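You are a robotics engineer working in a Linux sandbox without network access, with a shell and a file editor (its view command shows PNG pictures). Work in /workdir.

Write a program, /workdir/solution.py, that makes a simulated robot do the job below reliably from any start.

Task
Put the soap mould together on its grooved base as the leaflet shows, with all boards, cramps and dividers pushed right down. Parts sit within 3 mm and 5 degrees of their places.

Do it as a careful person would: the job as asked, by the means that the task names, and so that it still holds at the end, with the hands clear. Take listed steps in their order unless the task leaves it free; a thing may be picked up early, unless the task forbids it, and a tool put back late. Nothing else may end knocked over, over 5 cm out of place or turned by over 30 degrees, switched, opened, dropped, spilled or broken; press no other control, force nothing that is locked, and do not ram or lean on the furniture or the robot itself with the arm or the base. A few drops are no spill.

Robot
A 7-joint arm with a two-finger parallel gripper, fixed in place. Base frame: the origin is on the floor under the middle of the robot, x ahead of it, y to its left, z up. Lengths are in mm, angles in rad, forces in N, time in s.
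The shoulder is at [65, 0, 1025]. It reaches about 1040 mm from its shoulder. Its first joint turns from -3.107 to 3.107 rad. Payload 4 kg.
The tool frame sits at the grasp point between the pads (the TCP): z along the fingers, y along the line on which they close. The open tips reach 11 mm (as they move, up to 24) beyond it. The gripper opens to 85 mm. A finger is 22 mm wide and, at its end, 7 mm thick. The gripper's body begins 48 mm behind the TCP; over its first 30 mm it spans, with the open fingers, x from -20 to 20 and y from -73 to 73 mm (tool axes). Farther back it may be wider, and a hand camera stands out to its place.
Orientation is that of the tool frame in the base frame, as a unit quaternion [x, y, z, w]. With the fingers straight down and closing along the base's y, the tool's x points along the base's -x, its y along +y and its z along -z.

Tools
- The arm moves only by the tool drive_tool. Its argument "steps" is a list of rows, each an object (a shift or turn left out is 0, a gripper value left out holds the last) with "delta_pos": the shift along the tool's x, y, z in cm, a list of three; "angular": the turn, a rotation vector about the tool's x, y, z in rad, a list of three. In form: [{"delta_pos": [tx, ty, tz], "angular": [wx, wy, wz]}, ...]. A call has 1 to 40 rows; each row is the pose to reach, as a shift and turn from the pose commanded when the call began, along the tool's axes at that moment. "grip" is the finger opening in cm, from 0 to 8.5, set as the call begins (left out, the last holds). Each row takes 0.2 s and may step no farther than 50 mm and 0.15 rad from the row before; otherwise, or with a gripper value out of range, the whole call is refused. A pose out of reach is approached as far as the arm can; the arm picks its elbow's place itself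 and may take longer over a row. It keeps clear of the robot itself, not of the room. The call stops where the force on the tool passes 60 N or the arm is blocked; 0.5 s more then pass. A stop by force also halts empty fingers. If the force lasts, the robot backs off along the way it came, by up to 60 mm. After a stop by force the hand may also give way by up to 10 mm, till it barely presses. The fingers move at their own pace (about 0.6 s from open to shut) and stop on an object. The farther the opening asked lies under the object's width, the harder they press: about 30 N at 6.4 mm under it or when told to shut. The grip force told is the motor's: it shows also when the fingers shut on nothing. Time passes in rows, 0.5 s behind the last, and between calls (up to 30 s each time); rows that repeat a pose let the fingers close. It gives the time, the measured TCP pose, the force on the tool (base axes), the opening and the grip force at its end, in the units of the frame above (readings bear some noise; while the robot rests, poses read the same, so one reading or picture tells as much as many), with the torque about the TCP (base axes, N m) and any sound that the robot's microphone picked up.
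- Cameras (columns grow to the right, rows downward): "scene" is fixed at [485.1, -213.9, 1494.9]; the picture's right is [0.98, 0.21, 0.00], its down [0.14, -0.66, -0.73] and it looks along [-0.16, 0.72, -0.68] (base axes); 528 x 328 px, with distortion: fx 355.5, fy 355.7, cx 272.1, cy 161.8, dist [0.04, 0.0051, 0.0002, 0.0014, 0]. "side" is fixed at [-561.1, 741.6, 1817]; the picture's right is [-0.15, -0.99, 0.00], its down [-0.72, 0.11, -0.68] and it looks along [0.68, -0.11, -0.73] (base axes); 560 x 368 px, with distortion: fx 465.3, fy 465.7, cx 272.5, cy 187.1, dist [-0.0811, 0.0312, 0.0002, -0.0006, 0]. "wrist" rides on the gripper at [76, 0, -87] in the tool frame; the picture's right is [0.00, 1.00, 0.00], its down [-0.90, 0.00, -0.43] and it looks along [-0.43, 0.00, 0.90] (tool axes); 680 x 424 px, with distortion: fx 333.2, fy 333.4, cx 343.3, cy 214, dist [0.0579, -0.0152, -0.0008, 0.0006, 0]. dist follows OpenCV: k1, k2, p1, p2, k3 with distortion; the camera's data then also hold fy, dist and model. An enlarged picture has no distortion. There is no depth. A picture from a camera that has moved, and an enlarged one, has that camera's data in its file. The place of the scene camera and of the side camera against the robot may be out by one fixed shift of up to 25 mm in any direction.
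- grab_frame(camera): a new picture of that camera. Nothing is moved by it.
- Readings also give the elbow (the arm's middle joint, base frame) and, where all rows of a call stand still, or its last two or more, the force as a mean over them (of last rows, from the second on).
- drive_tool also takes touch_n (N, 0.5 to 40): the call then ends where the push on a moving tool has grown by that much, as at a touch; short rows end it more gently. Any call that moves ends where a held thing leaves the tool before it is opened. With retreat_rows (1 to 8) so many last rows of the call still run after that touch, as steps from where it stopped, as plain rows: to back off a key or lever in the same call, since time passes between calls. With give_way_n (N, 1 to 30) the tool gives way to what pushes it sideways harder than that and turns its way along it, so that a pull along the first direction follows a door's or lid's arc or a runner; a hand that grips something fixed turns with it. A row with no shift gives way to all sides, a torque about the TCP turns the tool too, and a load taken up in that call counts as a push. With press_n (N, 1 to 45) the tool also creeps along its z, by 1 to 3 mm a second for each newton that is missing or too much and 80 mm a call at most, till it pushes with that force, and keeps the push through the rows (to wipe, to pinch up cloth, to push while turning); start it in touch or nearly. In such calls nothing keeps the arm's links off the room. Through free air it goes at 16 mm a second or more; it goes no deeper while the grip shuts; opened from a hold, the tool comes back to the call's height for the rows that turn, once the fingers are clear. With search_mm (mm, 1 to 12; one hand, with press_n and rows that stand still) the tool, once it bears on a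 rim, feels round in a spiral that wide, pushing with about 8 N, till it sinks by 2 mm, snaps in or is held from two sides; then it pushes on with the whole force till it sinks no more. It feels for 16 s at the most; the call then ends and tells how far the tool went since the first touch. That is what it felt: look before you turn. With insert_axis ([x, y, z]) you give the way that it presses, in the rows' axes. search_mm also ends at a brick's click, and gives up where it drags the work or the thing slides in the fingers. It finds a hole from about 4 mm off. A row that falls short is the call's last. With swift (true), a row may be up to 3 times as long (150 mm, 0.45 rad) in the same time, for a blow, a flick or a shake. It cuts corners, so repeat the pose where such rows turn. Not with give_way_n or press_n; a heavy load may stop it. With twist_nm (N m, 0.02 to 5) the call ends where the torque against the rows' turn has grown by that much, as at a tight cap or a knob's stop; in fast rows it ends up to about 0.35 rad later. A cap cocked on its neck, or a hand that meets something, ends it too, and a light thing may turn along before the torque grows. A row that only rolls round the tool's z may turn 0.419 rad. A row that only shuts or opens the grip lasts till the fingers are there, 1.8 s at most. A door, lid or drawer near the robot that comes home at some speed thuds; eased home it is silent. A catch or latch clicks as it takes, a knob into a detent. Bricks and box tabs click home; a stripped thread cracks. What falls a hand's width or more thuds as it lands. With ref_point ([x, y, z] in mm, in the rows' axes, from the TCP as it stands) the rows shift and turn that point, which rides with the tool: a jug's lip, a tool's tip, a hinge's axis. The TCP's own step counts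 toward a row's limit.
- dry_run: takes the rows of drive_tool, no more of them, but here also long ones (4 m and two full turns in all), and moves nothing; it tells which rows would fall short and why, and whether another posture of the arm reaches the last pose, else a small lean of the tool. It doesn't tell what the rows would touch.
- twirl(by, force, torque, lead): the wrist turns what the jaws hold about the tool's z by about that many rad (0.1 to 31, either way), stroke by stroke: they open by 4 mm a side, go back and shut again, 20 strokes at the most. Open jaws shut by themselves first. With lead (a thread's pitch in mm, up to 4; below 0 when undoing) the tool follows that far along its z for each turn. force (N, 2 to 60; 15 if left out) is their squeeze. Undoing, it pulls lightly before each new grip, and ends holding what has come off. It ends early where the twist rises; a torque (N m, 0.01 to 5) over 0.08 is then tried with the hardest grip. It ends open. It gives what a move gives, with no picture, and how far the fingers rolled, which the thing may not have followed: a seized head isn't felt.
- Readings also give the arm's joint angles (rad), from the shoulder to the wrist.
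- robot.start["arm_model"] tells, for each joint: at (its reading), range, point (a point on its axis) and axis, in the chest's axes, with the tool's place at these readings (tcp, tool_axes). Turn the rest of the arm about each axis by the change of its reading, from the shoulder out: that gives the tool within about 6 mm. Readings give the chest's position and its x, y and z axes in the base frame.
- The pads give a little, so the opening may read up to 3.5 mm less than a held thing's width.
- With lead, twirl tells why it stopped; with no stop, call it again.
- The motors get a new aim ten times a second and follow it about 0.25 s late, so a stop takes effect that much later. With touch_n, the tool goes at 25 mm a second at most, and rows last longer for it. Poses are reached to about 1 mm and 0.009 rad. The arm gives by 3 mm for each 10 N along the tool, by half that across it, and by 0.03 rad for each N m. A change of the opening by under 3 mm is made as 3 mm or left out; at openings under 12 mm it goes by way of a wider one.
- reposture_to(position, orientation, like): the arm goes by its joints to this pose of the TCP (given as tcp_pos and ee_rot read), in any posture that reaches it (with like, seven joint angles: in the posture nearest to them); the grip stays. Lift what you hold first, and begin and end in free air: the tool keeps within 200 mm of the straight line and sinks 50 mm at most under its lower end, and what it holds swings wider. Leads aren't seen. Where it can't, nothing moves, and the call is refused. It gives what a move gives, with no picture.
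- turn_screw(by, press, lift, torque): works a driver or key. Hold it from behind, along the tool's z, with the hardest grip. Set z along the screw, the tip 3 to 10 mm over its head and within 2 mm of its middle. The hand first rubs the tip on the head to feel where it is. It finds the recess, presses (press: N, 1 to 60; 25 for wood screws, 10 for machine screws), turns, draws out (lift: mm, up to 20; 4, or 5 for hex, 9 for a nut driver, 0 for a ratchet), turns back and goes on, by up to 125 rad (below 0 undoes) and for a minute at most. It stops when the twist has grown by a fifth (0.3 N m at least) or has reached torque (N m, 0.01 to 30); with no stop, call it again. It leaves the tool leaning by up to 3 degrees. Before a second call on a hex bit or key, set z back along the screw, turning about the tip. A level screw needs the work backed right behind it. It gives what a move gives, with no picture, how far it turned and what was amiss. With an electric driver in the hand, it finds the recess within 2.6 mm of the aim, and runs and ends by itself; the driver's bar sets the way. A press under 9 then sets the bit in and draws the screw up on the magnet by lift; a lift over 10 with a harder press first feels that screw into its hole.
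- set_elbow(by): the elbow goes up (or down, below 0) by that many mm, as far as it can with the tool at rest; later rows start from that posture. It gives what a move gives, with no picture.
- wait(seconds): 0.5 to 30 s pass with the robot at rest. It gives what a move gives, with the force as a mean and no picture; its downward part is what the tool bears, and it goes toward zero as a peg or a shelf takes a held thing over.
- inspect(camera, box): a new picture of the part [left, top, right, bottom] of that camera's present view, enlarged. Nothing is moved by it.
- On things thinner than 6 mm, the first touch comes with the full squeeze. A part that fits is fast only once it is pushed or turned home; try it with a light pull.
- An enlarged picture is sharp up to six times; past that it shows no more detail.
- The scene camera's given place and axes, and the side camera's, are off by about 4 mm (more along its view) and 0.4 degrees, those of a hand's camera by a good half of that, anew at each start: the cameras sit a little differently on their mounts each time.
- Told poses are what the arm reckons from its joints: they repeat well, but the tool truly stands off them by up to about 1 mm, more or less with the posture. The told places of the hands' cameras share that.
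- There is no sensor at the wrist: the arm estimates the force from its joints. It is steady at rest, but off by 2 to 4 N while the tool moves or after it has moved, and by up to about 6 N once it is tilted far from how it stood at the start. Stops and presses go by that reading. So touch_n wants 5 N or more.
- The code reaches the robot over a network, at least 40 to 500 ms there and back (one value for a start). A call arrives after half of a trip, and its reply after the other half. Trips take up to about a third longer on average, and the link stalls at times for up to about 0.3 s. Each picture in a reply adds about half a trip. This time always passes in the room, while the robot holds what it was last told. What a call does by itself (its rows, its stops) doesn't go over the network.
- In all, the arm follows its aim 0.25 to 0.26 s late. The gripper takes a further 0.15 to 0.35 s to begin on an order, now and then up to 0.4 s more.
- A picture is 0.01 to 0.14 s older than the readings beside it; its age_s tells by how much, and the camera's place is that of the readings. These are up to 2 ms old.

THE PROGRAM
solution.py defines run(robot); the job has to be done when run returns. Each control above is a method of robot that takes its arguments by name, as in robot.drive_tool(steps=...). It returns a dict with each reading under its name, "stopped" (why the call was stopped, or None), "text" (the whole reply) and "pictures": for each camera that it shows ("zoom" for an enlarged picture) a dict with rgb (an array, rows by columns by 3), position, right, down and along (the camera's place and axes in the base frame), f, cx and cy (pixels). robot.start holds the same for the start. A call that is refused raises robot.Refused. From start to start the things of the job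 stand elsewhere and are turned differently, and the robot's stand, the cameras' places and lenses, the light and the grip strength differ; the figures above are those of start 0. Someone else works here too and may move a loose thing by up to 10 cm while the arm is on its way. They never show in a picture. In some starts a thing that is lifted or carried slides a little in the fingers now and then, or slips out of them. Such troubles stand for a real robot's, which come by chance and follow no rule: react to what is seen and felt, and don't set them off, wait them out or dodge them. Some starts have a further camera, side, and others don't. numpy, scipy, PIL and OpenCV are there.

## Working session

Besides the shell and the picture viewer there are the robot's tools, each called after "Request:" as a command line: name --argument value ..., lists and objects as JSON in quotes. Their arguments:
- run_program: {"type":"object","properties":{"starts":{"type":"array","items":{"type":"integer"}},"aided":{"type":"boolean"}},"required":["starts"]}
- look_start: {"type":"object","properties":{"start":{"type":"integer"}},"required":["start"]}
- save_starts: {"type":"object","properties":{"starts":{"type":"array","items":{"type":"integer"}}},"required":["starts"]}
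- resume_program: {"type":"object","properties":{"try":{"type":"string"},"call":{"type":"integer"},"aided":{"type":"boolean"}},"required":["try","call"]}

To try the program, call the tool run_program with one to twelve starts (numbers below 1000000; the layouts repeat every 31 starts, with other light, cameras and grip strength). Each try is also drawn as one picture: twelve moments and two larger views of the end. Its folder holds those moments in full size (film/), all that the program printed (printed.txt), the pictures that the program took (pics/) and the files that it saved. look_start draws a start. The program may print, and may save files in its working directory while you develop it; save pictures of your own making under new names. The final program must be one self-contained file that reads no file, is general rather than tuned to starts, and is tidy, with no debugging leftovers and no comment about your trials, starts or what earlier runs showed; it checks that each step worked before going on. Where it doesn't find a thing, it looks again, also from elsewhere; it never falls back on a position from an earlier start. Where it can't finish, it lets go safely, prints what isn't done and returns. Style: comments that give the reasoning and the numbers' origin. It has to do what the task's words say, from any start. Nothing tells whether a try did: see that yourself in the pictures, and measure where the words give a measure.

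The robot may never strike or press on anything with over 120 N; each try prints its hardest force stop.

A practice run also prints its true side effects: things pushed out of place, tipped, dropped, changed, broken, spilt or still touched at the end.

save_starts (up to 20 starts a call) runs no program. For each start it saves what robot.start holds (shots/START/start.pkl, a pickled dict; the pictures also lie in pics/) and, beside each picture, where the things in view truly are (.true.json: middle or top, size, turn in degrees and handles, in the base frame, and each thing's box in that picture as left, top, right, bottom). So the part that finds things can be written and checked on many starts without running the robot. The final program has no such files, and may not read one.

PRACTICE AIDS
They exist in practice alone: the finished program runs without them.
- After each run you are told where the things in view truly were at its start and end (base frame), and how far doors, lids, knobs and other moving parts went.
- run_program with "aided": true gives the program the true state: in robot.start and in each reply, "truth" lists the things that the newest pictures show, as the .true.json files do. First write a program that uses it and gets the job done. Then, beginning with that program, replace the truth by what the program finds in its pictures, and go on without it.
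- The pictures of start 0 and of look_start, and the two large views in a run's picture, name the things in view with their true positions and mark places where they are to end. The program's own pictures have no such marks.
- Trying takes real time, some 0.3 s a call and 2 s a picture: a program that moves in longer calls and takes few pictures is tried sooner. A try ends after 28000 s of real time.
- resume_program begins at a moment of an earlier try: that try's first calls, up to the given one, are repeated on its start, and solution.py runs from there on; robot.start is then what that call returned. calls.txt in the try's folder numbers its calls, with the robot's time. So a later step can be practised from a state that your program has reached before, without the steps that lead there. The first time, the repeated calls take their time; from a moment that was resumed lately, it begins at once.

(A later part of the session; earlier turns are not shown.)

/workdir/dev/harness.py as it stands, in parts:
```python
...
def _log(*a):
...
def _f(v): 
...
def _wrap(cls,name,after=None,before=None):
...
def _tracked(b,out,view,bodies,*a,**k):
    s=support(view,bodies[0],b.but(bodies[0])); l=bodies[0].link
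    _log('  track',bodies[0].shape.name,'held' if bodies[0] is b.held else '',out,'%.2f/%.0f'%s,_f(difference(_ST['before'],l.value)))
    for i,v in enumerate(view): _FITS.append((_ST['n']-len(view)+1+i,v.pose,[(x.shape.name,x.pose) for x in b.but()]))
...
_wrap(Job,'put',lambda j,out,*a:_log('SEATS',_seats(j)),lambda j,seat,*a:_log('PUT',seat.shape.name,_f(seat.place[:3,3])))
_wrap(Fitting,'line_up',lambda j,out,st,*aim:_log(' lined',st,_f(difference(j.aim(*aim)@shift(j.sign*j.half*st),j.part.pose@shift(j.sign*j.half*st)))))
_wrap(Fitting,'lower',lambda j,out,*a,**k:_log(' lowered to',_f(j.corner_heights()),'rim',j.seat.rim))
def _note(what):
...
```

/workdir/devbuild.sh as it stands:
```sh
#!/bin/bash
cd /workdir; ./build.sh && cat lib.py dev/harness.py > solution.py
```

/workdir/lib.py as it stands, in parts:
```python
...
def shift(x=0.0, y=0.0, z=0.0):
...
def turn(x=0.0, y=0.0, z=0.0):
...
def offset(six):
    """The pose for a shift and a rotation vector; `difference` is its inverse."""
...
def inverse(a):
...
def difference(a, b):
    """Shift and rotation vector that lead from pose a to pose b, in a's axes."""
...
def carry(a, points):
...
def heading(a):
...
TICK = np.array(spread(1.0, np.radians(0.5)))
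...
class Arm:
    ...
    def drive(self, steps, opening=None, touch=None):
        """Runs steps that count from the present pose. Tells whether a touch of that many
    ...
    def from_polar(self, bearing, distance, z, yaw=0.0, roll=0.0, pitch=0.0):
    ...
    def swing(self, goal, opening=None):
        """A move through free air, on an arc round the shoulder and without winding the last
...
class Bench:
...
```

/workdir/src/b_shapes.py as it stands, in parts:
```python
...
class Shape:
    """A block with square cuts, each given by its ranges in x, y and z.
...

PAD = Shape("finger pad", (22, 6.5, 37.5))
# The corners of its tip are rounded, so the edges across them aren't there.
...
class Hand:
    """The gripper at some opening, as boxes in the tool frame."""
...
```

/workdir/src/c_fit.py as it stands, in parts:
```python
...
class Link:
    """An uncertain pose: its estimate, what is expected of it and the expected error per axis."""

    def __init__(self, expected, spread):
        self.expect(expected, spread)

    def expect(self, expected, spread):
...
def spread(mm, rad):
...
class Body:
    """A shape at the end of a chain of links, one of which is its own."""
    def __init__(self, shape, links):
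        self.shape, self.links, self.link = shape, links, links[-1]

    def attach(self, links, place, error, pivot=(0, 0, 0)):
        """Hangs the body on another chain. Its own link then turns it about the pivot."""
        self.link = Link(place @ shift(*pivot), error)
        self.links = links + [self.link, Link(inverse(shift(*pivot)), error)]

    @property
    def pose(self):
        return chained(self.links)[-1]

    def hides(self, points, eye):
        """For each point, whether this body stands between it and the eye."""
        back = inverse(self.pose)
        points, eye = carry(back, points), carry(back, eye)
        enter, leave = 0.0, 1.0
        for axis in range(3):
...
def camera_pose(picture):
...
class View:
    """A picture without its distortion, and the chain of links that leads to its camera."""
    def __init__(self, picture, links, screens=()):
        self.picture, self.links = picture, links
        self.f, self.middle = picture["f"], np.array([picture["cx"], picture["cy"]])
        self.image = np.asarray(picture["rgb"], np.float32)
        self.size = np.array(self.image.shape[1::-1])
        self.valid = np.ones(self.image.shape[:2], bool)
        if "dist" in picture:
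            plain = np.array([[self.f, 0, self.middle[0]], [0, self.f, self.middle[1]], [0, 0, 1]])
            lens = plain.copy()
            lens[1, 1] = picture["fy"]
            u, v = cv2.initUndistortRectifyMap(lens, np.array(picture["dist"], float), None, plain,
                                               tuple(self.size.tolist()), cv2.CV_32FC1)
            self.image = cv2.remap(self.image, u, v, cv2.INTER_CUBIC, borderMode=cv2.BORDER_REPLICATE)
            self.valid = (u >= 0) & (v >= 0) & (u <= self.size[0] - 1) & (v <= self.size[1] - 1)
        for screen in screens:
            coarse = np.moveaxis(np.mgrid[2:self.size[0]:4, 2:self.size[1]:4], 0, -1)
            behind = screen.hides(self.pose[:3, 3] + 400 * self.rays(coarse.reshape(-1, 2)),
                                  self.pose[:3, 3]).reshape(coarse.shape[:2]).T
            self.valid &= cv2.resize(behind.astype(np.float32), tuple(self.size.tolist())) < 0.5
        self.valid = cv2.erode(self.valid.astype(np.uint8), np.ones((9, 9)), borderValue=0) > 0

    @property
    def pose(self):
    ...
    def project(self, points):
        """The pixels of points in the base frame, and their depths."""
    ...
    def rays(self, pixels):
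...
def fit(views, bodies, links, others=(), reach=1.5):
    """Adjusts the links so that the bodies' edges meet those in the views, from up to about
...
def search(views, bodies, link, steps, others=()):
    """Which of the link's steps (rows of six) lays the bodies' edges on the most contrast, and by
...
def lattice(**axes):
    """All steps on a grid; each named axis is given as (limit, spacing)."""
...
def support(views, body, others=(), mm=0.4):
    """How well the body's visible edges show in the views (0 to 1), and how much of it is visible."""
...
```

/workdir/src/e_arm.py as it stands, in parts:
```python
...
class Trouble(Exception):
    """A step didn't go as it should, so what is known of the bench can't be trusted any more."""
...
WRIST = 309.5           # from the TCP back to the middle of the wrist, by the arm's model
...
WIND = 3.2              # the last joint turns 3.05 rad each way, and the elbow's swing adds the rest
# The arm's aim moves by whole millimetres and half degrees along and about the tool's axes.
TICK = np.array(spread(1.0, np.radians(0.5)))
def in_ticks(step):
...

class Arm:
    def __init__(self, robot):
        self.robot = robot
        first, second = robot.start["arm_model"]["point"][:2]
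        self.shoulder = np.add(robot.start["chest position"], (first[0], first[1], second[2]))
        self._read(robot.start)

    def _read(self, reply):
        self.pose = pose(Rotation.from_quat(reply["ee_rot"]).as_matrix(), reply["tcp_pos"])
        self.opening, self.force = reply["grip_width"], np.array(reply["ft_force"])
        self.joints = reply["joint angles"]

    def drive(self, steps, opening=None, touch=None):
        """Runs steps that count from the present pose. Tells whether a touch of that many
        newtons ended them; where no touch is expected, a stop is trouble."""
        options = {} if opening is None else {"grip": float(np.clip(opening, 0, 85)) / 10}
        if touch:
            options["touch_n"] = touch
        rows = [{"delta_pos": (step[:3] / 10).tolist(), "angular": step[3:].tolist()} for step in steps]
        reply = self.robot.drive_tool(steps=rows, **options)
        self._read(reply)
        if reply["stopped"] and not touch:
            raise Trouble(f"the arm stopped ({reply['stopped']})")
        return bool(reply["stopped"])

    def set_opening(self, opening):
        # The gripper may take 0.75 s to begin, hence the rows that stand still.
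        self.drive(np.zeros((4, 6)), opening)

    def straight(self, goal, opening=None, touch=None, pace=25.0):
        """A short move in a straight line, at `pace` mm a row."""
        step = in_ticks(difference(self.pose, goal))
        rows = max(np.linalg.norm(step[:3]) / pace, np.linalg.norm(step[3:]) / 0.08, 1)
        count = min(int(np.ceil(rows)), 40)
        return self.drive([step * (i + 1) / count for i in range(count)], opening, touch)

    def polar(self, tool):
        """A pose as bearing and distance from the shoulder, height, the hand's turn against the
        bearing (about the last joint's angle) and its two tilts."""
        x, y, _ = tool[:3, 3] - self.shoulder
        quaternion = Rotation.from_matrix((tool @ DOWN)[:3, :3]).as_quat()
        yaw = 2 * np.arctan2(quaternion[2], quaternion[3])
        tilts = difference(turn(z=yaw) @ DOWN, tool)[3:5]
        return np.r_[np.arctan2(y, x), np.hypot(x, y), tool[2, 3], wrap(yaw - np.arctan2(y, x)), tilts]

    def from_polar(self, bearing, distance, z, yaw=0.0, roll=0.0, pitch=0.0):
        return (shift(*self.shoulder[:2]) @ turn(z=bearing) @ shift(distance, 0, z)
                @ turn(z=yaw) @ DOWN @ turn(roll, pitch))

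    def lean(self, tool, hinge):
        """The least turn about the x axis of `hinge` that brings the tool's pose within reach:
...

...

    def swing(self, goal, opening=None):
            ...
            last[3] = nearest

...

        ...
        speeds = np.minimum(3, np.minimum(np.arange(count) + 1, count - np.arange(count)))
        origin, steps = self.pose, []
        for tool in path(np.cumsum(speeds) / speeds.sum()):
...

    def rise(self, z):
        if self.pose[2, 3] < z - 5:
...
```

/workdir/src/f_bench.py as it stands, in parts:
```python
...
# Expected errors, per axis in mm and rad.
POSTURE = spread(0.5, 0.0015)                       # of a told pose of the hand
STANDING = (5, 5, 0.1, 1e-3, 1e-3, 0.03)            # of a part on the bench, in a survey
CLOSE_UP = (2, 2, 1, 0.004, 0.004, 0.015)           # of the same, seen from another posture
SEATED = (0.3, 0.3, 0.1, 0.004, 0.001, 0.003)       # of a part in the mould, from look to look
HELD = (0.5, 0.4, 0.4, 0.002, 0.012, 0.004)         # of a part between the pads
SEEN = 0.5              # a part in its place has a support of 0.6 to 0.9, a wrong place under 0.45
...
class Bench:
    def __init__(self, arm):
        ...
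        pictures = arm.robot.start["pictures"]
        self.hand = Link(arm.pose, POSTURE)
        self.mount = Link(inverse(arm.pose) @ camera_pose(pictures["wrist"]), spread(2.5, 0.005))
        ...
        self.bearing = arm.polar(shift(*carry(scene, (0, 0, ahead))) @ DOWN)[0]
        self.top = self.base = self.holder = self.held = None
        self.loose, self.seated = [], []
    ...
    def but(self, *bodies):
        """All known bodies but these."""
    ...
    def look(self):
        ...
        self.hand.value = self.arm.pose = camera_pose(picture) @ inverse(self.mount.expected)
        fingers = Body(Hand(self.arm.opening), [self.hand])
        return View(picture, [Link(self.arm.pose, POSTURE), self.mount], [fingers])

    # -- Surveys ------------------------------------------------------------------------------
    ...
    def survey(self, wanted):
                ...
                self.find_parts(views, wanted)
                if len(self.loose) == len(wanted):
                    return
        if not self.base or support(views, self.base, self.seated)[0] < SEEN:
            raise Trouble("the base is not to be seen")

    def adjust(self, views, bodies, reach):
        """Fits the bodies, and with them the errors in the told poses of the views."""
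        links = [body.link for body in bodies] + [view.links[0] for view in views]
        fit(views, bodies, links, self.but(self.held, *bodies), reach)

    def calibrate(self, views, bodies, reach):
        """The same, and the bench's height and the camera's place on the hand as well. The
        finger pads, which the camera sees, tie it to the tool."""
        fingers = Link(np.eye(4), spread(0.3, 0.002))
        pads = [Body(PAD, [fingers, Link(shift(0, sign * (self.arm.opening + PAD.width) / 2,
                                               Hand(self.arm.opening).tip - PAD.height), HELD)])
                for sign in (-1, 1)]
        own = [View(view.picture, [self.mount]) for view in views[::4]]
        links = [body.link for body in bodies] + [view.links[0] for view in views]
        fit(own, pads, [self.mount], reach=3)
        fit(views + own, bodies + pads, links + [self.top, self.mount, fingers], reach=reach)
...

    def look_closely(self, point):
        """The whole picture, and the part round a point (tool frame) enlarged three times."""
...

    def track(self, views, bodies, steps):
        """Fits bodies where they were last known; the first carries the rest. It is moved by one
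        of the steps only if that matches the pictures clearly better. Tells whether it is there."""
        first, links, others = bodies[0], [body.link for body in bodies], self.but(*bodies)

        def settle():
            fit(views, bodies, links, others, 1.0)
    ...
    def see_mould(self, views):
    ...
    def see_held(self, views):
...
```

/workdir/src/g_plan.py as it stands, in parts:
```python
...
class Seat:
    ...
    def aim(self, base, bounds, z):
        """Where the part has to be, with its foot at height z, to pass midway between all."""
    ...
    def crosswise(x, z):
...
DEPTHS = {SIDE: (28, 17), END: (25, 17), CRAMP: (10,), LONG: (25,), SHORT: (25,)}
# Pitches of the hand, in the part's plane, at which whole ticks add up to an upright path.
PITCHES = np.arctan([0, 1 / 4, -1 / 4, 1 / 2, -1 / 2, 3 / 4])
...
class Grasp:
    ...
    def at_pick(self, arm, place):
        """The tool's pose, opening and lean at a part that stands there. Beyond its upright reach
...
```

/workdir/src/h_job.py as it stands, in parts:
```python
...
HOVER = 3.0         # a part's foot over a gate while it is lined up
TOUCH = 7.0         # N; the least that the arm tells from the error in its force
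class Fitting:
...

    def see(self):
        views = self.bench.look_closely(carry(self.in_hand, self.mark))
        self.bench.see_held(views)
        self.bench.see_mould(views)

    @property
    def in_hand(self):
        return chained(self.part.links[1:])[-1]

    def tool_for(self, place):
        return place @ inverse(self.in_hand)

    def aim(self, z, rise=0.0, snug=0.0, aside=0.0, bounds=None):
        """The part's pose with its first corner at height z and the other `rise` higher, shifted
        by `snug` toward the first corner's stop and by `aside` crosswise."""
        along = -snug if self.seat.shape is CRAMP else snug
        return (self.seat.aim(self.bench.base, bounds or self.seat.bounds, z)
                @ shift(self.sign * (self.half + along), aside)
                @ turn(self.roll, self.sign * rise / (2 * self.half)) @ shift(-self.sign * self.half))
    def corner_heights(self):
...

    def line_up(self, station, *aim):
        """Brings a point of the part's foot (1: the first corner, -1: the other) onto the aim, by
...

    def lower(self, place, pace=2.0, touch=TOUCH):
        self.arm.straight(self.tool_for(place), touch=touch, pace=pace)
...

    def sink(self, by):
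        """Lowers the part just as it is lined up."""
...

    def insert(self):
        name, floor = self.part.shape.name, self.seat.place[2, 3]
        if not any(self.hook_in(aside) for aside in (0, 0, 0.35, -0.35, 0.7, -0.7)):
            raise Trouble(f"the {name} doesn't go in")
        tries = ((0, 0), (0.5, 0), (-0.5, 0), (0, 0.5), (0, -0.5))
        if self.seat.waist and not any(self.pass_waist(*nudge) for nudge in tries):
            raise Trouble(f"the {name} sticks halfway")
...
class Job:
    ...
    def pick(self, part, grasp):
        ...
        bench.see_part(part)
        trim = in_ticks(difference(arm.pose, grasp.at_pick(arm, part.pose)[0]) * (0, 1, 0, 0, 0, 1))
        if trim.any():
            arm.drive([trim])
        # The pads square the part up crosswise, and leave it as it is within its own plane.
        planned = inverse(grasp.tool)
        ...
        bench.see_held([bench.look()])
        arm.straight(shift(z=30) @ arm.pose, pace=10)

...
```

```bash
cd /workdir && cat > dev/moves2.py <<'E'
from viz import *
def f(v): return '[%5.2f %5.2f %5.2f|%5.1f %5.1f %5.1f]'%(*v[:3],*v[3:]*1000)
def g(v): return '[%4.0f %4.0f %4.0f|%4.0f %4.0f %4.0f]'%tuple(v/TICK)
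for d in sys.argv[1:]:
    start,REC,FITS=pickle.load(open(d+'/rec.pkl','rb'))
    cmd=pose(Rotation.from_quat(start['ee_rot']).as_matrix(),start['tcp_pos'])
    m=inverse(cmd)@camera_pose(start['pictures']['wrist'])
    for n,(name,kw,r) in enumerate(REC,1):
        if name=='grab_frame' and 'wrist' in r['pictures']:
            p=camera_pose(r['pictures']['wrist'])@inverse(m)
            print(n-1,g(c),'res',f(difference(cmd,p)))
        elif 'steps' in kw:
            st=kw['steps'][-1]; c=np.r_[np.array(st['delta_pos'])*10,st['angular']]; cmd=cmd@offset(c)
            if r['stopped']: break
E
python3 dev/moves2.py runs/016_start23 | head -40
```

```text
1 [ 179   42    9| -40   40  177] res [ 0.16 -0.87 -0.15|  3.8   2.8  -0.7]
3 [ -47  202  -23| -25   -0   52] res [-0.46 -0.63 -0.33| -0.6   5.1  -1.3]
5 [ -46  201  -20| -24   -1   52] res [-0.28 -0.32 -0.45|  6.1   3.9  -0.9]
7 [ -47  201  -23| -25    0   52] res [-0.25 -0.78 -0.51|  4.6  -2.7  -2.5]
9 [ 208    1  100|   0    0    0] res [-0.13 -0.95 -0.68|  6.1  -0.4  -0.5]
11 [ -73 -312  -33|  25   -0  -52] res [-0.25 -0.77  0.29|  3.9  -1.2   2.2]
13 [ -72 -312  -37|  25    0  -52] res [ 0.22 -0.87  0.26|  0.3  -0.2  -1.3]
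15 [ -70 -312  -36|  25    0  -51] res [ 0.21 -0.53  0.51|  5.4  -1.5   3.4]
17 [-125  288  -23|  28  -27  -88] res [ 0.53 -0.66  0.10| -0.1   4.0   0.7]
20 [  11    4    2|  -3   -0   14] res [-0.62 -0.03 -0.15| -0.9   1.7   0.6]
23 [ 109  -82   16| -62  -21 -172] res [ 0.23  0.15 -0.11| -1.1  -3.4  -0.0]
25 [  39    1   80|   0    0   -0] res [ 0.12  0.26 -0.18| -0.2  -0.3   0.4]
27 [  17   -0   34|  -0   -1   -0] res [-0.04  0.20 -0.31|  0.8  -2.6  -1.4]
29 [   0    0    0|   0    0    0] res [-0.20  0.24 -0.37|  0.7  -3.7  -0.9]
33 [ -14  -93    8|  82    1  163] res [ 0.36 -0.26  0.08| -0.8   3.2  -3.7]
36 [ -49   -0   23|   1   -2    0] res [ 0.02  0.04 -0.15| -0.4   4.2  -2.1]
39 [  46   -0   92|   1    1   -0] res [ 0.14 -0.74 -0.11| -4.1   0.5  -0.7]
42 [   1   -0   -1|  -0    2    0] res [ 0.11  0.16 -0.44| -1.1  -1.4   1.1]
45 [   1   -1    2|  -2    1    0] res [-0.09 -0.16  0.25|  2.4   4.5   4.1]
48 [   2    0    5|  -0    0   -0] res [ 0.11 -0.22 -0.60|  2.5  -5.0   3.9]
51 [   1    0   -1|  -1    2   -0] res [-0.42 -0.56  0.34|  3.2  -7.6   2.3]
54 [  -1    2   -4|   2   -4   -0] res [ 0.39 -0.65 -0.15|  2.4   4.8   0.5]
57 [   0   -0    2|  -0    3   -0] res [-0.15 -0.45  0.15| -1.3   0.5   0.3]
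60 [   0   -2   -1|  -2   -4   -0] res [ 0.16 -0.25  0.54| -4.4   2.3   4.9]
63 [  -1    2   -1|   3   -0   -1] res [ 0.67 -0.62 -0.01|  0.7   0.1  -1.9]
66 [   3    0    6|   0   -0   -0] res [ 0.02 -0.42 -0.85|  0.6   3.6  -1.2]
```

```bash
cd /workdir && cat > dev/moves3.py <<'E'
from viz import *
def g(v): return '[%6.2f %6.2f %6.2f|%5.2f %5.2f %5.2f]'%tuple(v/TICK)
for d in sys.argv[1:]:
    start,REC,FITS=pickle.load(open(d+'/rec.pkl','rb'))
    m=inverse(pose(Rotation.from_quat(start['ee_rot']).as_matrix(),start['tcp_pos']))@camera_pose(start['pictures']['wrist'])
    last=None;mv=[]
    for n,(name,kw,r) in enumerate(REC,1):
        if name=='grab_frame' and 'wrist' in r['pictures']:
            p=camera_pose(r['pictures']['wrist'])@inverse(m)
            if last is not None and len(mv)==1:
                st=mv[0][0]['steps'][-1]; c=np.r_[np.array(st['delta_pos'])*10,st['angular']]
                a=difference(last,p); R=last[:3,:3]
                if abs(c[:3]).max()<8 and c.any() and 'touch_n' not in mv[0][0]: print(n-1,np.rint(c/TICK).astype(int),'tool',g(a),'base',g(np.r_[R@a[:3],R@a[3:]]))
            last=p;mv=[]
        elif 'steps' in kw: mv.append((kw,r))
E
python3 dev/moves3.py runs/015_start23 | head -16;python3 dev/moves3.py runs/016_start23 | sed -n '1,2p;8,13p'
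```

```text
39 [ 0  1  1  0 -1  0] tool [ -0.66   0.58   0.51| 0.12 -1.20  0.00] base [  0.87  -0.18  -0.50|-1.03 -0.62 -0.01]
41 [ 1  0  1 -1  0  0] tool [  1.13   0.59   0.89|-0.71 -0.43  0.04] base [ -0.19   1.25  -0.91| 0.08 -0.83 -0.03]
43 [-1  0 -1  1  2 -1] tool [ -1.16   0.04  -0.59| 0.54  2.39 -0.99] base [  0.71  -0.90   0.61| 1.57  1.87  1.01]
45 [ 1 -1  0 -1 -2  0] tool [  1.00  -0.53   0.14|-0.53 -1.90  0.04] base [ -1.03   0.48  -0.14|-1.19 -1.58 -0.05]
68 [ 0  1  4 -1  0  0] tool [ -0.14   1.28   4.58|-1.42  0.13  0.04] base [ -1.08  -0.62  -4.60|-0.97  1.05 -0.04]
70 [0 0 0 1 1 1] tool [ -0.23  -0.07  -0.35| 0.70  0.99  1.01] base [ -0.08   0.22   0.35|-0.36 -1.16 -1.01]
95 [ 0  0  3 -1  0  0] tool [ -0.10   0.30   2.29|-0.68 -0.78  0.01] base [  0.13  -0.28  -2.29|-1.01  0.21 -0.02]
97 [0 0 0 1 2 0] tool [ -0.04  -0.13   0.11| 0.58  2.19  0.01] base [ -0.11   0.08  -0.11| 1.78 -1.40  0.00]
120 [-1  0  3  0 -1  0] tool [ -0.80  -0.19   3.16| 0.09 -1.44 -0.00] base [ -0.08   0.17  -3.26|-0.80  1.20  0.02]
122 [-1  0  0  0  1  0] tool [ -1.63  -0.12  -0.19|-0.03  0.04  0.02] base [ -1.37  -0.89  -0.22| 0.01 -0.05 -0.03]
124 [0 0 0 0 2 0] tool [  0.20   0.17  -0.73|-0.07  2.83 -0.07] base [  0.11  -0.13   0.75| 1.64 -2.30  0.05]
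126 [ 0  0  1  0 -1  0] tool [  0.37   0.65   1.84| 0.10 -1.45  0.06] base [  1.08  -0.01  -1.67|-0.79  1.22 -0.03]
150 [-2  0  3  0  1  1] tool [ -1.69   0.10   3.10|-0.13  1.44  1.00] base [ -1.25  -1.07  -3.12| 0.78 -1.21 -1.01]
152 [ 0  0  0  0 -1  0] tool [  0.02   0.06   0.37| 0.09 -1.45  0.01] base [  0.06  -0.03  -0.37|-0.80  1.21  0.00]
154 [-1  0  0  0  1  0] tool [ -1.43  -0.15  -0.36|-0.09  1.50 -0.01] base [ -1.23  -0.75   0.33| 0.84 -1.25 -0.01]
160 [-3 -3 -2 -1  1 -1] tool [ -2.87  -3.03  -1.96|-1.54  0.84  0.02] base [ -4.09   0.67   2.03|-0.71 -1.61 -0.01]
42 [ 1  0 -1  0  2  0] tool [  0.96   0.91  -1.33| 0.35  1.78  0.20] base [ -0.14   1.71   0.74| 1.30  1.24 -0.35]
45 [ 1 -1  2 -2  1  0] tool [  0.81  -1.32   2.68|-1.60  1.68  0.34] base [ -0.80  -1.16  -2.76| 2.29 -0.28  0.38]
96 [-1  0  1  2  0  0] tool [ -0.72   0.36   0.92| 2.38  0.34  0.07] base [ -0.93   0.62  -0.50| 1.00 -1.88 -1.12]
99 [ 0 -1 -1 -2 -1  0] tool [  0.11  -0.96  -0.96|-1.95 -1.22 -0.09] base [  1.07   0.14   0.82|-0.06  2.09  0.96]
102 [0 1 0 1 0 0] tool [ -0.70   0.54   0.58| 0.75 -0.21 -0.33] base [ -0.97   0.38  -0.20| 0.66 -0.52 -0.04]
105 [ 0 -1  0 -1  1  1] tool [  0.75  -0.39  -0.01|-1.18  1.32  1.39] base [  0.72  -0.30  -0.33|-2.06  0.54 -0.71]
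108 [ 0  0  0  0 -1 -1] tool [ -0.36  -0.31  -0.47|-0.15 -1.58 -0.88] base [  0.18   0.28   0.58| 1.42  0.75  0.84]
111 [0 0 1 0 1 0] tool [  0.09  -0.39   1.09| 0.53  1.20 -0.28] base [  0.05   0.57  -1.02|-0.59 -1.20  0.01]
```

```bash
cd /workdir && cat lib.py > solution.py && cat >> solution.py <<'E'

def run(robot):
    import pickle
    arm=Arm(robot); b=Bench(arm); rng=np.random.default_rng(1); out=[]
    def cam(): return camera_pose(robot.grab_frame(camera='wrist')['pictures']['wrist'])
    for stop in ((0.3,600,-60,0.9,0,0),(-0.4,500,-60,-1.7,0,-0.46)):
        arm.swing(arm.from_polar(b.bearing+stop[0],stop[1],arm.shoulder[2]+stop[2],*stop[3:]))
        robot.wait(seconds=1)
        rec=[(np.zeros(6),cam(),arm.joints)]
        for i in range(36):
            s=rng.uniform(-1.5,1.5,6)*TICK
            if i<12: s[3:]=0
            elif i<28: s[:3]=0
            arm.drive([s]); rec.append((s,cam(),arm.joints))
        out.append(rec)
    pickle.dump((robot.start,out),open('q.pkl','wb'))
E
```

```text
(no output)
```

Request:
run_program --starts '[23,8]' --aided true

```text
start 23: the program ran to its end; ended at 144 s after 151 calls; force stops 0; side effects: none; picture: runs/017_start23/film.png
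truly, at the start (base frame, mm): grooved mould base middle [419.0, 379.0, 752.0], turned -53.0 degrees; long mould side middle [281.0, 546.0, 772.0], turned 39.0 degrees; short mould end middle [98.0, 593.0, 768.0], turned -49.0 degrees; dark wooden cramp middle [416.0, 142.0, 763.0], turned 42.0 degrees; long mould side middle [257.0, 626.0, 772.0], turned 38.0 degrees; short mould end middle [166.0, 738.0, 768.0], turned 10.0 degrees; dark wooden cramp middle [299.0, 214.0, 763.0], turned 43.0 degrees; long white divider middle [630.0, 171.0, 784.0], turned 36.0 degrees; short white divider middle [657.0, 134.0, 784.0], turned -54.0 degrees; short white divider middle [683.0, 98.0, 784.0], turned -54.0 degrees; short white divider middle [710.0, 62.0, 784.0], turned -54.0 degrees
truly, at the end (base frame, mm): grooved mould base middle [419.0, 379.0, 752.0], turned -53.0 degrees; long mould side middle [281.0, 546.0, 772.0], turned 39.0 degrees; short mould end middle [98.0, 593.0, 768.0], turned -49.0 degrees; dark wooden cramp middle [416.0, 142.0, 763.0], turned 42.0 degrees; long mould side middle [257.0, 626.0, 772.0], turned 38.0 degrees; short mould end middle [166.0, 738.0, 768.0], turned 10.0 degrees; dark wooden cramp middle [299.0, 214.0, 763.0], turned 43.0 degrees; long white divider middle [630.0, 171.0, 784.0], turned 36.0 degrees; short white divider middle [657.0, 134.0, 784.0], turned -54.0 degrees; short white divider middle [683.0, 98.0, 784.0], turned -54.0 degrees; short white divider middle [710.0, 62.0, 784.0], turned -54.0 degrees; divider holder middle [670.0, 116.0, 756.0], turned -54.0 degrees; leaflet middle [639.0, 615.0, 874.0], turned -60.0 degrees

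start 8: the program ran to its end; ended at 92 s after 151 calls; force stops 0; side effects: none; picture: runs/017_start8/film.png
truly, at the start (base frame, mm): grooved mould base middle [473.0, 441.0, 751.0], turned -45.0 degrees; long mould side middle [321.0, 600.0, 772.0], turned 42.0 degrees; short mould end middle [157.0, 582.0, 768.0], turned -40.0 degrees; dark wooden cramp middle [438.0, 212.0, 762.0], turned 40.0 degrees; long mould side middle [250.0, 610.0, 772.0], turned 42.0 degrees; short mould end middle [154.0, 678.0, 768.0], turned 109.0 degrees; dark wooden cramp middle [315.0, 398.0, 762.0], turned -143.0 degrees; long white divider middle [611.0, 179.0, 783.0], turned 26.0 degrees; short white divider middle [631.0, 139.0, 783.0], turned -64.0 degrees; short white divider middle [650.0, 98.0, 783.0], turned -64.0 degrees; short white divider middle [670.0, 58.0, 783.0], turned -64.0 degrees
truly, at the end (base frame, mm): grooved mould base middle [473.0, 441.0, 751.0], turned -45.0 degrees; long mould side middle [321.0, 600.0, 772.0], turned 42.0 degrees; short mould end middle [157.0, 582.0, 768.0], turned -40.0 degrees; dark wooden cramp middle [438.0, 212.0, 762.0], turned 40.0 degrees; long mould side middle [250.0, 610.0, 772.0], turned 42.0 degrees; short mould end middle [154.0, 678.0, 768.0], turned 109.0 degrees; dark wooden cramp middle [315.0, 398.0, 762.0], turned -143.0 degrees; long white divider middle [611.0, 179.0, 783.0], turned 26.0 degrees; short white divider middle [631.0, 139.0, 783.0], turned -64.0 degrees; short white divider middle [650.0, 98.0, 783.0], turned -64.0 degrees; short white divider middle [670.0, 58.0, 783.0], turned -64.0 degrees; divider holder middle [641.0, 118.0, 755.0], turned -64.0 degrees
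```

```bash
cd /workdir && cat > dev/moves4.py <<'E'
from viz import *
def g(v): return '[%5.2f %5.2f %5.2f|%5.2f %5.2f %5.2f]'%tuple(v/TICK)
for d in sys.argv[1:]:
    start,out=pickle.load(open(d+'/q.pkl','rb'))
    m=inverse(pose(Rotation.from_quat(start['ee_rot']).as_matrix(),start['tcp_pos']))@camera_pose(start['pictures']['wrist'])
    print(d,start['ee_rot'],start['tcp_pos'])
    for k,rec in enumerate(out):
        P=[c@inverse(m) for _,c,_ in rec]
        A=[];C=[]
        for (s,_,_),a,b in zip(rec[1:],P,P[1:]):
            R=a[:3,:3]; x=difference(a,b); A.append(np.r_[R@x[:3],R@x[3:]]); C.append(np.r_[R@s[:3],R@s[3:]])
        A=np.array(A);C=np.array(C)
        ph=np.radians(np.arange(-45,45,0.5))
        def sc(z): return [np.mean(np.cos(2*np.pi*(z*np.exp(-1j*p)).real)+np.cos(2*np.pi*(z*np.exp(-1j*p)).imag))/2 for p in ph]
        s1=sc(A[:12,0]+1j*A[:12,1]); s2=sc((A[12:,3]+1j*A[12:,4])/TICK[3])
        print('phi',np.degrees(ph[np.argmax(s1)]),max(s1),np.degrees(ph[np.argmax(s2)]),max(s2),'heading',np.degrees(heading(P[0])),'q',rec[0][2])
        if d==sys.argv[1] and k==0:
            Q=turn(z=-ph[np.argmax(s2)])[:3,:3]; Q=np.kron(np.eye(2),Q)
            for a,c in zip(np.cumsum(A,0)[:24],np.cumsum(C,0)): print(g(Q@c),g(Q@a))
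E
python3 dev/moves4.py runs/017_start23 runs/017_start8
```

```text
runs/017_start23 [0.0, 1.0, 0.001, 0.0] [237.5, 378.4, 1084.2]
phi -10.0 0.6498587058041804 -11.5 0.9428161814440377 heading 116.06593738430125 q [1.211, 0.764, 0.209, 0.988, -0.148, 1.403, 0.991]
[ 1.05  0.85  1.06| 0.00  0.00  0.00] [ 0.79  0.97  0.79|-0.02  0.04  0.01]
[ 0.24  1.46  0.92| 0.00  0.00  0.00] [-0.12  1.03  1.07| 0.02  0.04  0.03]
[ 1.24  1.58  1.51| 0.00  0.00  0.00] [ 0.77  1.09  0.88| 0.01  0.04  0.00]
[ 1.21  0.45  0.75| 0.00  0.00  0.00] [ 0.85  0.29  0.79| 0.02  0.01 -0.01]
[ 0.90  1.96  0.63| 0.00  0.00  0.00] [ 0.88  1.49  0.50|-0.02  0.03 -0.01]
[-0.04  1.29  0.27| 0.00  0.00  0.00] [ 0.20  1.37 -0.32| 0.01  0.03 -0.02]
[ 0.87  0.25  0.38| 0.00  0.00  0.00] [ 1.03  0.36 -0.24| 0.06  0.04  0.00]
[ 0.12  0.03 -0.63| 0.00  0.00  0.00] [ 0.12  0.33 -0.51| 0.00  0.02 -0.01]
[ 1.52 -0.22 -1.19| 0.00  0.00  0.00] [ 1.24 -0.11 -1.34| 0.05  0.04  0.02]
[ 1.09 -1.71 -2.26| 0.00  0.00  0.00] [ 1.33 -1.95 -2.62| 0.03  0.00  0.02]
[ 0.33 -3.15 -2.70| 0.00  0.00  0.00] [ 0.19 -3.00 -2.63| 0.03  0.02 -0.01]
[ 1.17 -3.57 -3.62| 0.00  0.00  0.00] [ 1.28 -3.99 -3.74| 0.04  0.06 -0.01]
[ 1.17 -3.57 -3.62| 1.28 -0.81 -1.27] [ 0.95 -4.17 -3.74| 1.01 -0.98 -1.00]
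[ 1.17 -3.57 -3.62| 2.37 -0.94 -0.40] [ 1.14 -4.30 -3.73| 1.98 -1.00 -1.01]
[ 1.17 -3.57 -3.62| 2.68 -1.98  0.13] [ 1.04 -4.17 -3.55| 2.01 -2.00 -0.03]
[ 1.17 -3.57 -3.62| 3.02 -3.60  0.34] [ 0.89 -3.70 -3.76| 2.98 -3.88  0.11]
[ 1.17 -3.57 -3.62| 2.96 -2.79  0.57] [ 1.11 -3.71 -4.08| 2.97 -2.85  0.10]
[ 1.17 -3.57 -3.62| 3.34 -3.11  1.48] [ 0.77 -3.83 -3.95| 2.95 -3.86  1.11]
[ 1.17 -3.57 -3.62| 3.58 -4.54  0.66] [ 0.70 -3.81 -3.95| 2.99 -4.85  0.05]
[ 1.17 -3.57 -3.62| 4.11 -4.43  0.81] [ 0.80 -3.83 -3.94| 3.98 -4.85  0.10]
[ 1.17 -3.57 -3.62| 4.22 -4.86  1.20] [ 0.68 -4.03 -3.85| 3.99 -4.84  1.09]
[ 1.17 -3.57 -3.62| 4.13 -5.64  0.93] [ 0.63 -4.03 -3.89| 3.96 -5.85  1.07]
[ 1.17 -3.57 -3.62| 3.94 -4.80 -0.30] [ 1.11 -3.72 -3.65| 3.96 -4.80 -0.64]
[ 1.17 -3.57 -3.62| 3.24 -5.39  0.76] [ 1.26 -3.78 -3.88| 2.94 -5.87  0.39]
phi -11.5 0.15417988810202965 -11.0 0.7252184366325304 heading -72.98957027432775 q [0.63, 0.648, 0.822, 1.506, -0.881, 1.473, -0.915]
runs/017_start8 [0.0, 1.0, 0.0, 0.0] [174.1, 425.6, 983.4]
phi 18.5 0.3021974223868173 21.0 0.835624885658463 heading 124.14444335158451 q [1.349, 0.759, 0.19, 0.993, -0.131, 1.398, 0.979]
phi 24.5 0.4123877102243166 21.0 0.7762201371356302 heading -65.16240473528578 q [0.771, 0.635, 0.808, 1.513, -0.869, 1.457, -0.927]
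```

```bash
cd /workdir
python3 - <<'E'
import re
def sub(path,old,new):
    s=open(path).read(); assert s.count(old)==1,(path,old,s.count(old)); open(path,'w').write(s.replace(old,new))
open('dev/ed.py','w').write('''def sub(path,old,new):
    path='/workdir/'+path
    s=open(path).read(); assert s.count(old)==1,(path,old,s.count(old)); open(path,'w').write(s.replace(old,new))
def between(path,a,b,new):
    path='/workdir/'+path
    s=open(path).read(); assert s.count(a)==1,(path,a,s.count(a)); i=s.index(a); j=s.index(b,i) if b else len(s); open(path,'w').write(s[:i]+new+s[j:])
''')
E
cat > tmp/e1.py <<'E'
import sys; sys.path.insert(0,'dev')
from ed import *
between('src/e_arm.py',"# The arm's aim moves by whole","    def polar",'''

class Arm:
    """`pose` is where the tool is, and `aim` where it was told to be. They differ by up to half
    a millimetre and a quarter of a degree in free air, and by what the arm gives in a touch."""

    def __init__(self, robot):
        self.robot = robot
        first, second = robot.start["arm_model"]["point"][:2]
        self.shoulder = np.add(robot.start["chest position"], (first[0], first[1], second[2]))
        self._read(robot.start)

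    def _read(self, reply):
        self.aim = self.pose = pose(Rotation.from_quat(reply["ee_rot"]).as_matrix(), reply["tcp_pos"])
        self.opening, self.force = reply["grip_width"], np.array(reply["ft_force"])
        self.joints, self.elbow = reply["joint angles"], np.array(reply["elbow"])

    @property
    def hand(self):
        return Body(Hand(self.opening), [Link(self.pose)])

    @property
    def limbs(self):
        """All of the arm that may stand in a fixed camera's view."""
        out = [self.hand, Body(HAND_CAMERA, [Link(self.pose @ shift(68, 0, -140))])]
        for first, last in ((self.shoulder, self.elbow), (self.elbow, carry(self.pose, (0, 0, -WRIST)))):
            axes = Rotation.align_vectors(last - first, (0, 0, 1))[0].as_matrix()
            out.append(Body(LIMB, [Link(pose(axes, (first + last) / 2) @ shift(z=-LIMB.height / 2))]))
        return out

    def drive(self, goals, opening=None, touch=None):
        """Goes through the poses, one a row. Tells whether a touch of that many newtons ended
        the move; where no touch is expected, a stop is trouble."""
        options = {} if opening is None else {"grip": float(np.clip(opening, 0, 85)) / 10}
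        if touch:
            options["touch_n"] = touch
        steps = [difference(self.aim, goal) for goal in goals]
        rows = [{"delta_pos": (step[:3] / 10).tolist(), "angular": step[3:].tolist()} for step in steps]
        reply = self.robot.drive_tool(steps=rows, **options)
        self._read(reply)
        if not reply["stopped"]:
            self.aim = goals[-1]
        elif not touch:
            raise Trouble(f"the arm stopped ({reply['stopped']})")
        return bool(reply["stopped"])

    def set_opening(self, opening):
        # The gripper may take 0.75 s to begin, hence the rows that stand still.
        self.drive([self.aim] * 4, opening)

    def straight(self, goal, opening=None, touch=None, pace=25.0):
        """A short move in a straight line, at `pace` mm a row."""
        step = difference(self.aim, goal)
        rows = max(np.linalg.norm(step[:3]) / pace, np.linalg.norm(step[3:]) / 0.08, 1)
        count = min(int(np.ceil(rows)), 40)
        return self.drive([self.aim @ offset(step * (i + 1) / count) for i in range(count)], opening, touch)

''')
between('src/e_arm.py',"        origin, steps = self.pose, []","    def rise",'''        goals = []
        for tool in path(np.cumsum(speeds) / speeds.sum()):
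            if len(goals) == 39 or goals and np.linalg.norm(difference(self.aim, goals[-1])[3:]) > 2.9:
                self.drive(goals, opening)
                goals = []
            goals.append(tool)
        self.drive(goals + goals[-1:], opening)
        # The aim is only reckoned, so it is kept from drifting off.
        limit = np.array(spread(0.6, 0.005))
        self.aim = self.pose @ offset(np.clip(difference(self.pose, self.aim), -limit, limit))

''')
sub('src/c_fit.py','''    def __init__(self, expected, spread):
        self.expect''','''    def __init__(self, expected, spread=()):
        self.expect''')
sub('src/c_fit.py',"Link(inverse(shift(*pivot)), error)]","Link(inverse(shift(*pivot)))]")
between('src/c_fit.py',"        for screen in screens:","        self.valid = cv2.erode",'''        coarse = np.moveaxis(np.mgrid[2:self.size[0]:4, 2:self.size[1]:4], 0, -1)
        eye = self.pose[:3, 3]
        far, behind = eye + 3000 * self.rays(coarse.reshape(-1, 2)), np.zeros(coarse.shape[:2], np.float32)
        for screen in screens:
            behind[screen.hides(far, eye).reshape(behind.shape)] = 1
        self.valid &= cv2.resize(behind.T, tuple(self.size.tolist())) < 0.5
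''')
sub('src/b_shapes.py','''PAD = Shape(''','''LIMB = Shape("upper arm or forearm", (100, 100, 460))
HAND_CAMERA = Shape("hand camera", (66, 96, 66))
PAD = Shape(''')
f='src/f_bench.py'
between(f,"POSTURE = ","SEATED =",'''POSTURE = spread(0.5, 0.0015)                       # of a told pose of the hand
STANDING = (5, 5, 0.1, 1e-3, 1e-3, 0.03)            # of a part on the bench, in a survey
CLOSE_UP = (1, 1, 0.02, 1e-4, 1e-4, 0.008)          # of the same, from look to look
''')
sub(f,"self.hand = Link(arm.pose, POSTURE)","self.hand = Link(arm.pose)")
sub(f,"self.top = self.base =","self.top = self.scene = self.base =")
sub(f,'''        fingers = Body(Hand(self.arm.opening), [self.hand])
        return View(picture, [Link(self.arm.pose, POSTURE), self.mount], [fingers])
''','''        return View(picture, [Link(self.arm.pose, POSTURE), self.mount], [self.arm.hand])

    def enlarge(self, whole, points, times):
        """The part of a view round these points, enlarged by so many times at the most."""
        pixels = whole.project(points)[0]
        share = np.clip((np.ptp(pixels, axis=0) / whole.size).max(), 1 / times, 1)
        half = (whole.size * share / 2).astype(int)
        middle = np.clip((pixels.min(0) + pixels.max(0)) // 2, half, whole.size - half).astype(int)
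        camera, screens = ("scene", self.arm.limbs) if whole is self.scene else ("wrist", [self.arm.hand])
        reply = self.arm.robot.inspect(camera=camera, box=np.r_[middle - half, middle + half].tolist())
        picture = reply["pictures"]["zoom"]
        aside = Link(inverse(camera_pose(whole.picture)) @ camera_pose(picture))
        return View(picture, whole.links + [aside], screens)
''')
sub(f,"Hand(self.arm.opening).tip - PAD.height), HELD)])","Hand(self.arm.opening).tip - PAD.height))])")
sub(f,'''                if len(self.loose) == len(wanted):
                    return
        if not self.base or support(views, self.base, self.seated)[0] < SEEN:
            raise Trouble("the base is not to be seen")
''','''                if len(self.loose) == len(wanted):
                    break
        if not self.base or support(views, self.base, self.seated)[0] < SEEN:
            raise Trouble("the base is not to be seen")
        if not self.scene:
            self.top.expect(self.top.value, spread(0.7, 0.002))
            self.place_scene_camera()

    def place_scene_camera(self):
        """The fixed camera may be 30 mm off its told place; the known things tell where it is."""
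        picture = self.arm.robot.grab_frame(camera="scene")["pictures"]["scene"]
        link = Link(inverse(self.top.value) @ camera_pose(picture), spread(15, 0.007))
        self.scene, bodies = View(picture, [self.top, link], self.arm.limbs), self.but()
        steps = lattice(x=(42, 1.5), y=(42, 1.5), z=(30, 10))
        link.value = link.value @ offset(search([self.scene], bodies, link, steps)[0])
        fit([self.scene], bodies, [link], reach=4)
        views = [self.enlarge(self.scene, np.concatenate([carry(body.pose, body.shape.corners) for body in some]), 6)
                 for some in (bodies, [self.base])]
        fit(views, bodies, [link], reach=2)
''')
between(f,"    def look_closely","    def track",'')
sub(f,"first, links, others = bodies[0], [body.link for body in bodies], self.but(*bodies)","first, links, others = bodies[0], [body.link for body in bodies], self.but(*bodies)\n        if first is not self.held:      # the bench seems to move as the error of the told pose changes\n            links.append(self.top)")
between('src/g_plan.py',"# Pitches of the hand","GAP =",'''PITCHES = (0, 0.15, -0.15, 0.3, -0.3, 0.45, -0.45, 0.65)     # of the hand, in the part's plane
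''')
f='src/h_job.py'
between(f,"    def see(self):","    @property\n    def in_hand",'''    def see(self):
        """The hand's camera lies in the part's plane, and tells best where it is crosswise. The
        fixed camera sees it from aside, with its height and pitch."""
        bench, part = self.bench, self.part
        views = [bench.look()]
        views.append(bench.enlarge(views[0], carry(part.pose, [self.mark]), 3))
        views.append(bench.enlarge(bench.scene, carry(part.pose, part.shape.corners * (1.15, 1, 1)), 6))
        bench.see_mould(views)
        bench.see_held(views)

''')
between(f,"    def line_up","    def lower",'''    def line_up(self, corners, free, *aim):
        """Brings the lower corners (1: the first, -1: the other) onto the aim crosswise, and to
        within `free` mm lengthwise. Each move ends up to half a millimetre off, so it takes turns
        of moving and looking till one falls well."""
        points = np.outer(corners, (self.sign * self.half, 0, 0))
        trim = np.zeros(3)
        for turns in range(10):
            # Rocking the part a little about its foot makes the arm's steps fall differently.
            rock = turn(x=0.006 * np.sin(2.4 * turns))
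            self.arm.straight(self.tool_for(self.aim(*aim) @ shift(*trim) @ rock), pace=15)
            if turns % 5 == 0:
                self.see()
            else:
                self.bench.look()
            misses = carry(inverse(self.aim(*aim)) @ self.part.pose, points) - points
            if (abs(misses) < np.multiply((free, 0.22, 1.2), 1 + 0.08 * turns)).all():
                return
            trim = np.clip(trim - 0.6 * misses.mean(0), -1.2, 1.2)

''')
between(f,"    def sink","    def insert",'''    def sink(self, corner, z):
        """Lowers the part, just as it is lined up, till that corner is 3 mm under height z; tells
        whether it got there. If it lands instead, it is waggled while the arm's give presses on it."""
        by = self.corner_heights()[corner] - (z - 3)
        self.arm.straight(shift(z=-by) @ self.arm.aim, touch=TOUCH + 3, pace=2)
        self.see()
        if self.corner_heights()[corner] > z - 1.2:
            self.waggle()
        return self.corner_heights()[corner] < z - 1.2

    def waggle(self):
        place = self.arm.aim @ self.in_hand
        rounds = [shift(0.7 * size * np.cos(angle), size * np.sin(angle))
                  for size in (0.7, 1.3) for angle in np.arange(8) * np.pi / 4]
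        self.arm.drive([self.tool_for(place @ step) for step in rounds + [shift(z=-1)] * 2])
        self.see()

    def hook_in(self):
        """Gets both lower corners under the rim; tells whether they are."""
        seat, tilt = self.seat, 6.0
        self.line_up([1], 0.7, seat.clear + HOVER, tilt, -1.5)
        if not self.sink(0, seat.rim):
            return False
        tilt = min(tilt, seat.rim - seat.place[2, 3] - 2.5)       # a side's groove is only 7 mm deep
        self.line_up([-1], 9, seat.rim - 2.5, tilt, 0.8)
        return self.sink(1, seat.rim)

    def pass_waist(self):
        z, bounds = self.seat.waist
        self.lower(self.aim(z + HOVER, bounds=bounds), pace=3)
        self.line_up([0], 0.3, z + HOVER, 0, 0, bounds)
        return self.sink(0, z) and self.corner_heights()[1] < z - 1

''')
sub(f,"if not any(self.hook_in(aside) for aside in (0, 0, 0.35, -0.35, 0.7, -0.7)):","if not any(self.hook_in() for _ in range(4)):")
sub(f,'''        tries = ((0, 0), (0.5, 0), (-0.5, 0), (0, 0.5), (0, -0.5))
        if self.seat.waist and not any(self.pass_waist(*nudge) for nudge in tries):''','''        if self.seat.waist and not any(self.pass_waist() for _ in range(4)):''')
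sub(f,"snug=0.0, aside=0.0, bounds=None","snug=0.0, bounds=None")
sub(f," and by `aside` crosswise","")
sub(f,"(self.half + along), aside)","(self.half + along))")
sub(f,'''        trim = in_ticks(difference(arm.pose, grasp.at_pick(arm, part.pose)[0]) * (0, 1, 0, 0, 0, 1))
        if trim.any():
            arm.drive([trim])
''','')
sub(f,"arm.straight(shift(z=30) @ arm.pose, pace=10)","arm.straight(shift(z=30) @ arm.aim, pace=10)")
between('dev/harness.py',"_wrap(Fitting,'line_up'","_wrap(Fitting,'lower'",'''def _lined(j,out,cs,free,*aim):
    P=np.outer((1,-1),(j.sign*j.half,0,0)); m=carry(inverse(j.aim(*aim))@j.part.pose,P)-P
    _log(' lined',cs,m.round(2).tolist())
_wrap(Fitting,'line_up',_lined)
_wrap(Fitting,'sink',lambda j,out,*a,**k:_log(' sunk to',_f(j.corner_heights()),a,out))
_wrap(Fitting,'waggle',before=lambda j:(_log(' WAGGLE at',_f(j.corner_heights())),_ST.setdefault('troubles',[]).append('%d:wag %s'%(_ST['n'],j.part.shape.name))))
_wrap(Bench,'place_scene_camera',lambda b,out:_log('SCENE',_f(difference(b.scene.links[1].expected,b.scene.links[1].value))))
''')
sub('dev/harness.py',"s=support(view,bodies[0],b.but(bodies[0])); l=bodies[0].link","s=' '.join('%.2f/%.0f'%support([v],bodies[0],b.but(bodies[0])) for v in view); l=bodies[0].link")
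sub('dev/harness.py',"'%.2f/%.0f'%s,_f(difference(_ST['before'],l.value)))","s,_f(difference(_ST['before'],l.value)),'' if bodies[0] is b.held else 'top'+_f(difference(b.top.expected,b.top.value)))")
E
python3 tmp/e1.py && ./devbuild.sh
```

```text
(no output)
```

Request:
run_program --starts '[23]' --aided true

```text
start 23: the program ran to its end; ended at 317 s after 243 calls; force stops 0; side effects: mould side1 is still touched; picture: runs/018_start23/film.png
truly, at the start (base frame, mm): grooved mould base middle [419.0, 379.0, 752.0], turned -53.0 degrees; long mould side middle [281.0, 546.0, 772.0], turned 39.0 degrees; short mould end middle [98.0, 593.0, 768.0], turned -49.0 degrees; dark wooden cramp middle [416.0, 142.0, 763.0], turned 42.0 degrees; long mould side middle [257.0, 626.0, 772.0], turned 38.0 degrees; short mould end middle [166.0, 738.0, 768.0], turned 10.0 degrees; dark wooden cramp middle [299.0, 214.0, 763.0], turned 43.0 degrees; long white divider middle [630.0, 171.0, 784.0], turned 36.0 degrees; short white divider middle [657.0, 134.0, 784.0], turned -54.0 degrees; short white divider middle [683.0, 98.0, 784.0], turned -54.0 degrees; short white divider middle [710.0, 62.0, 784.0], turned -54.0 degrees
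truly, at the end (base frame, mm): grooved mould base middle [420.0, 378.0, 752.0], turned -53.0 degrees; long mould side middle [370.0, 341.0, 787.0], turned -53.0 degrees; short mould end middle [98.0, 593.0, 768.0], turned -49.0 degrees; dark wooden cramp middle [416.0, 142.0, 763.0], turned 42.0 degrees; long mould side middle [471.0, 413.0, 790.0], turned 127.0 degrees; short mould end middle [166.0, 738.0, 768.0], turned 10.0 degrees; dark wooden cramp middle [299.0, 214.0, 763.0], turned 43.0 degrees; long white divider middle [630.0, 171.0, 784.0], turned 36.0 degrees; short white divider middle [657.0, 134.0, 784.0], turned -54.0 degrees; short white divider middle [683.0, 98.0, 784.0], turned -54.0 degrees; short white divider middle [710.0, 62.0, 784.0], turned -54.0 degrees; leaflet middle [639.0, 615.0, 874.0], turned -60.0 degrees; divider holder middle [670.0, 116.0, 756.0], turned -54.0 degrees; unwrapped green soap cube middle [938.0, 343.0, 763.0], turned -44.0 degrees
Traceback (most recent call last):
  File "solution.py", line 1350, in run
    try: _run(_Robot(robot))
         ~~~~^^^^^^^^^^^^^^^
  File "solution.py", line 1285, in run
    Job(robot).work()
    ~~~~~~~~~~~~~~~^^
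  File "solution.py", line 1280, in work
    self.put(seat, grasp, place)
    ~~~~~~~~^^^^^^^^^^^^^^^^^^^^
  File "solution.py", line 1315, in w
    out=fn(self,*a,**k)
  File "solution.py", line 1265, in put
    fitting.insert()
    ~~~~~~~~~~~~~~^^
  File "solution.py", line 1210, in insert
    raise Trouble(f"the {name} doesn't go in")
<run_path>.Trouble: the long side doesn't go in

real 314 s ['143:wag long side', '147:hook long side', '175:wag long side', '179:hook long side', '207:wag long side', '211:hook long side', '239:wag long side', '243:hook long side', "243:the long side doesn't go in"]
```

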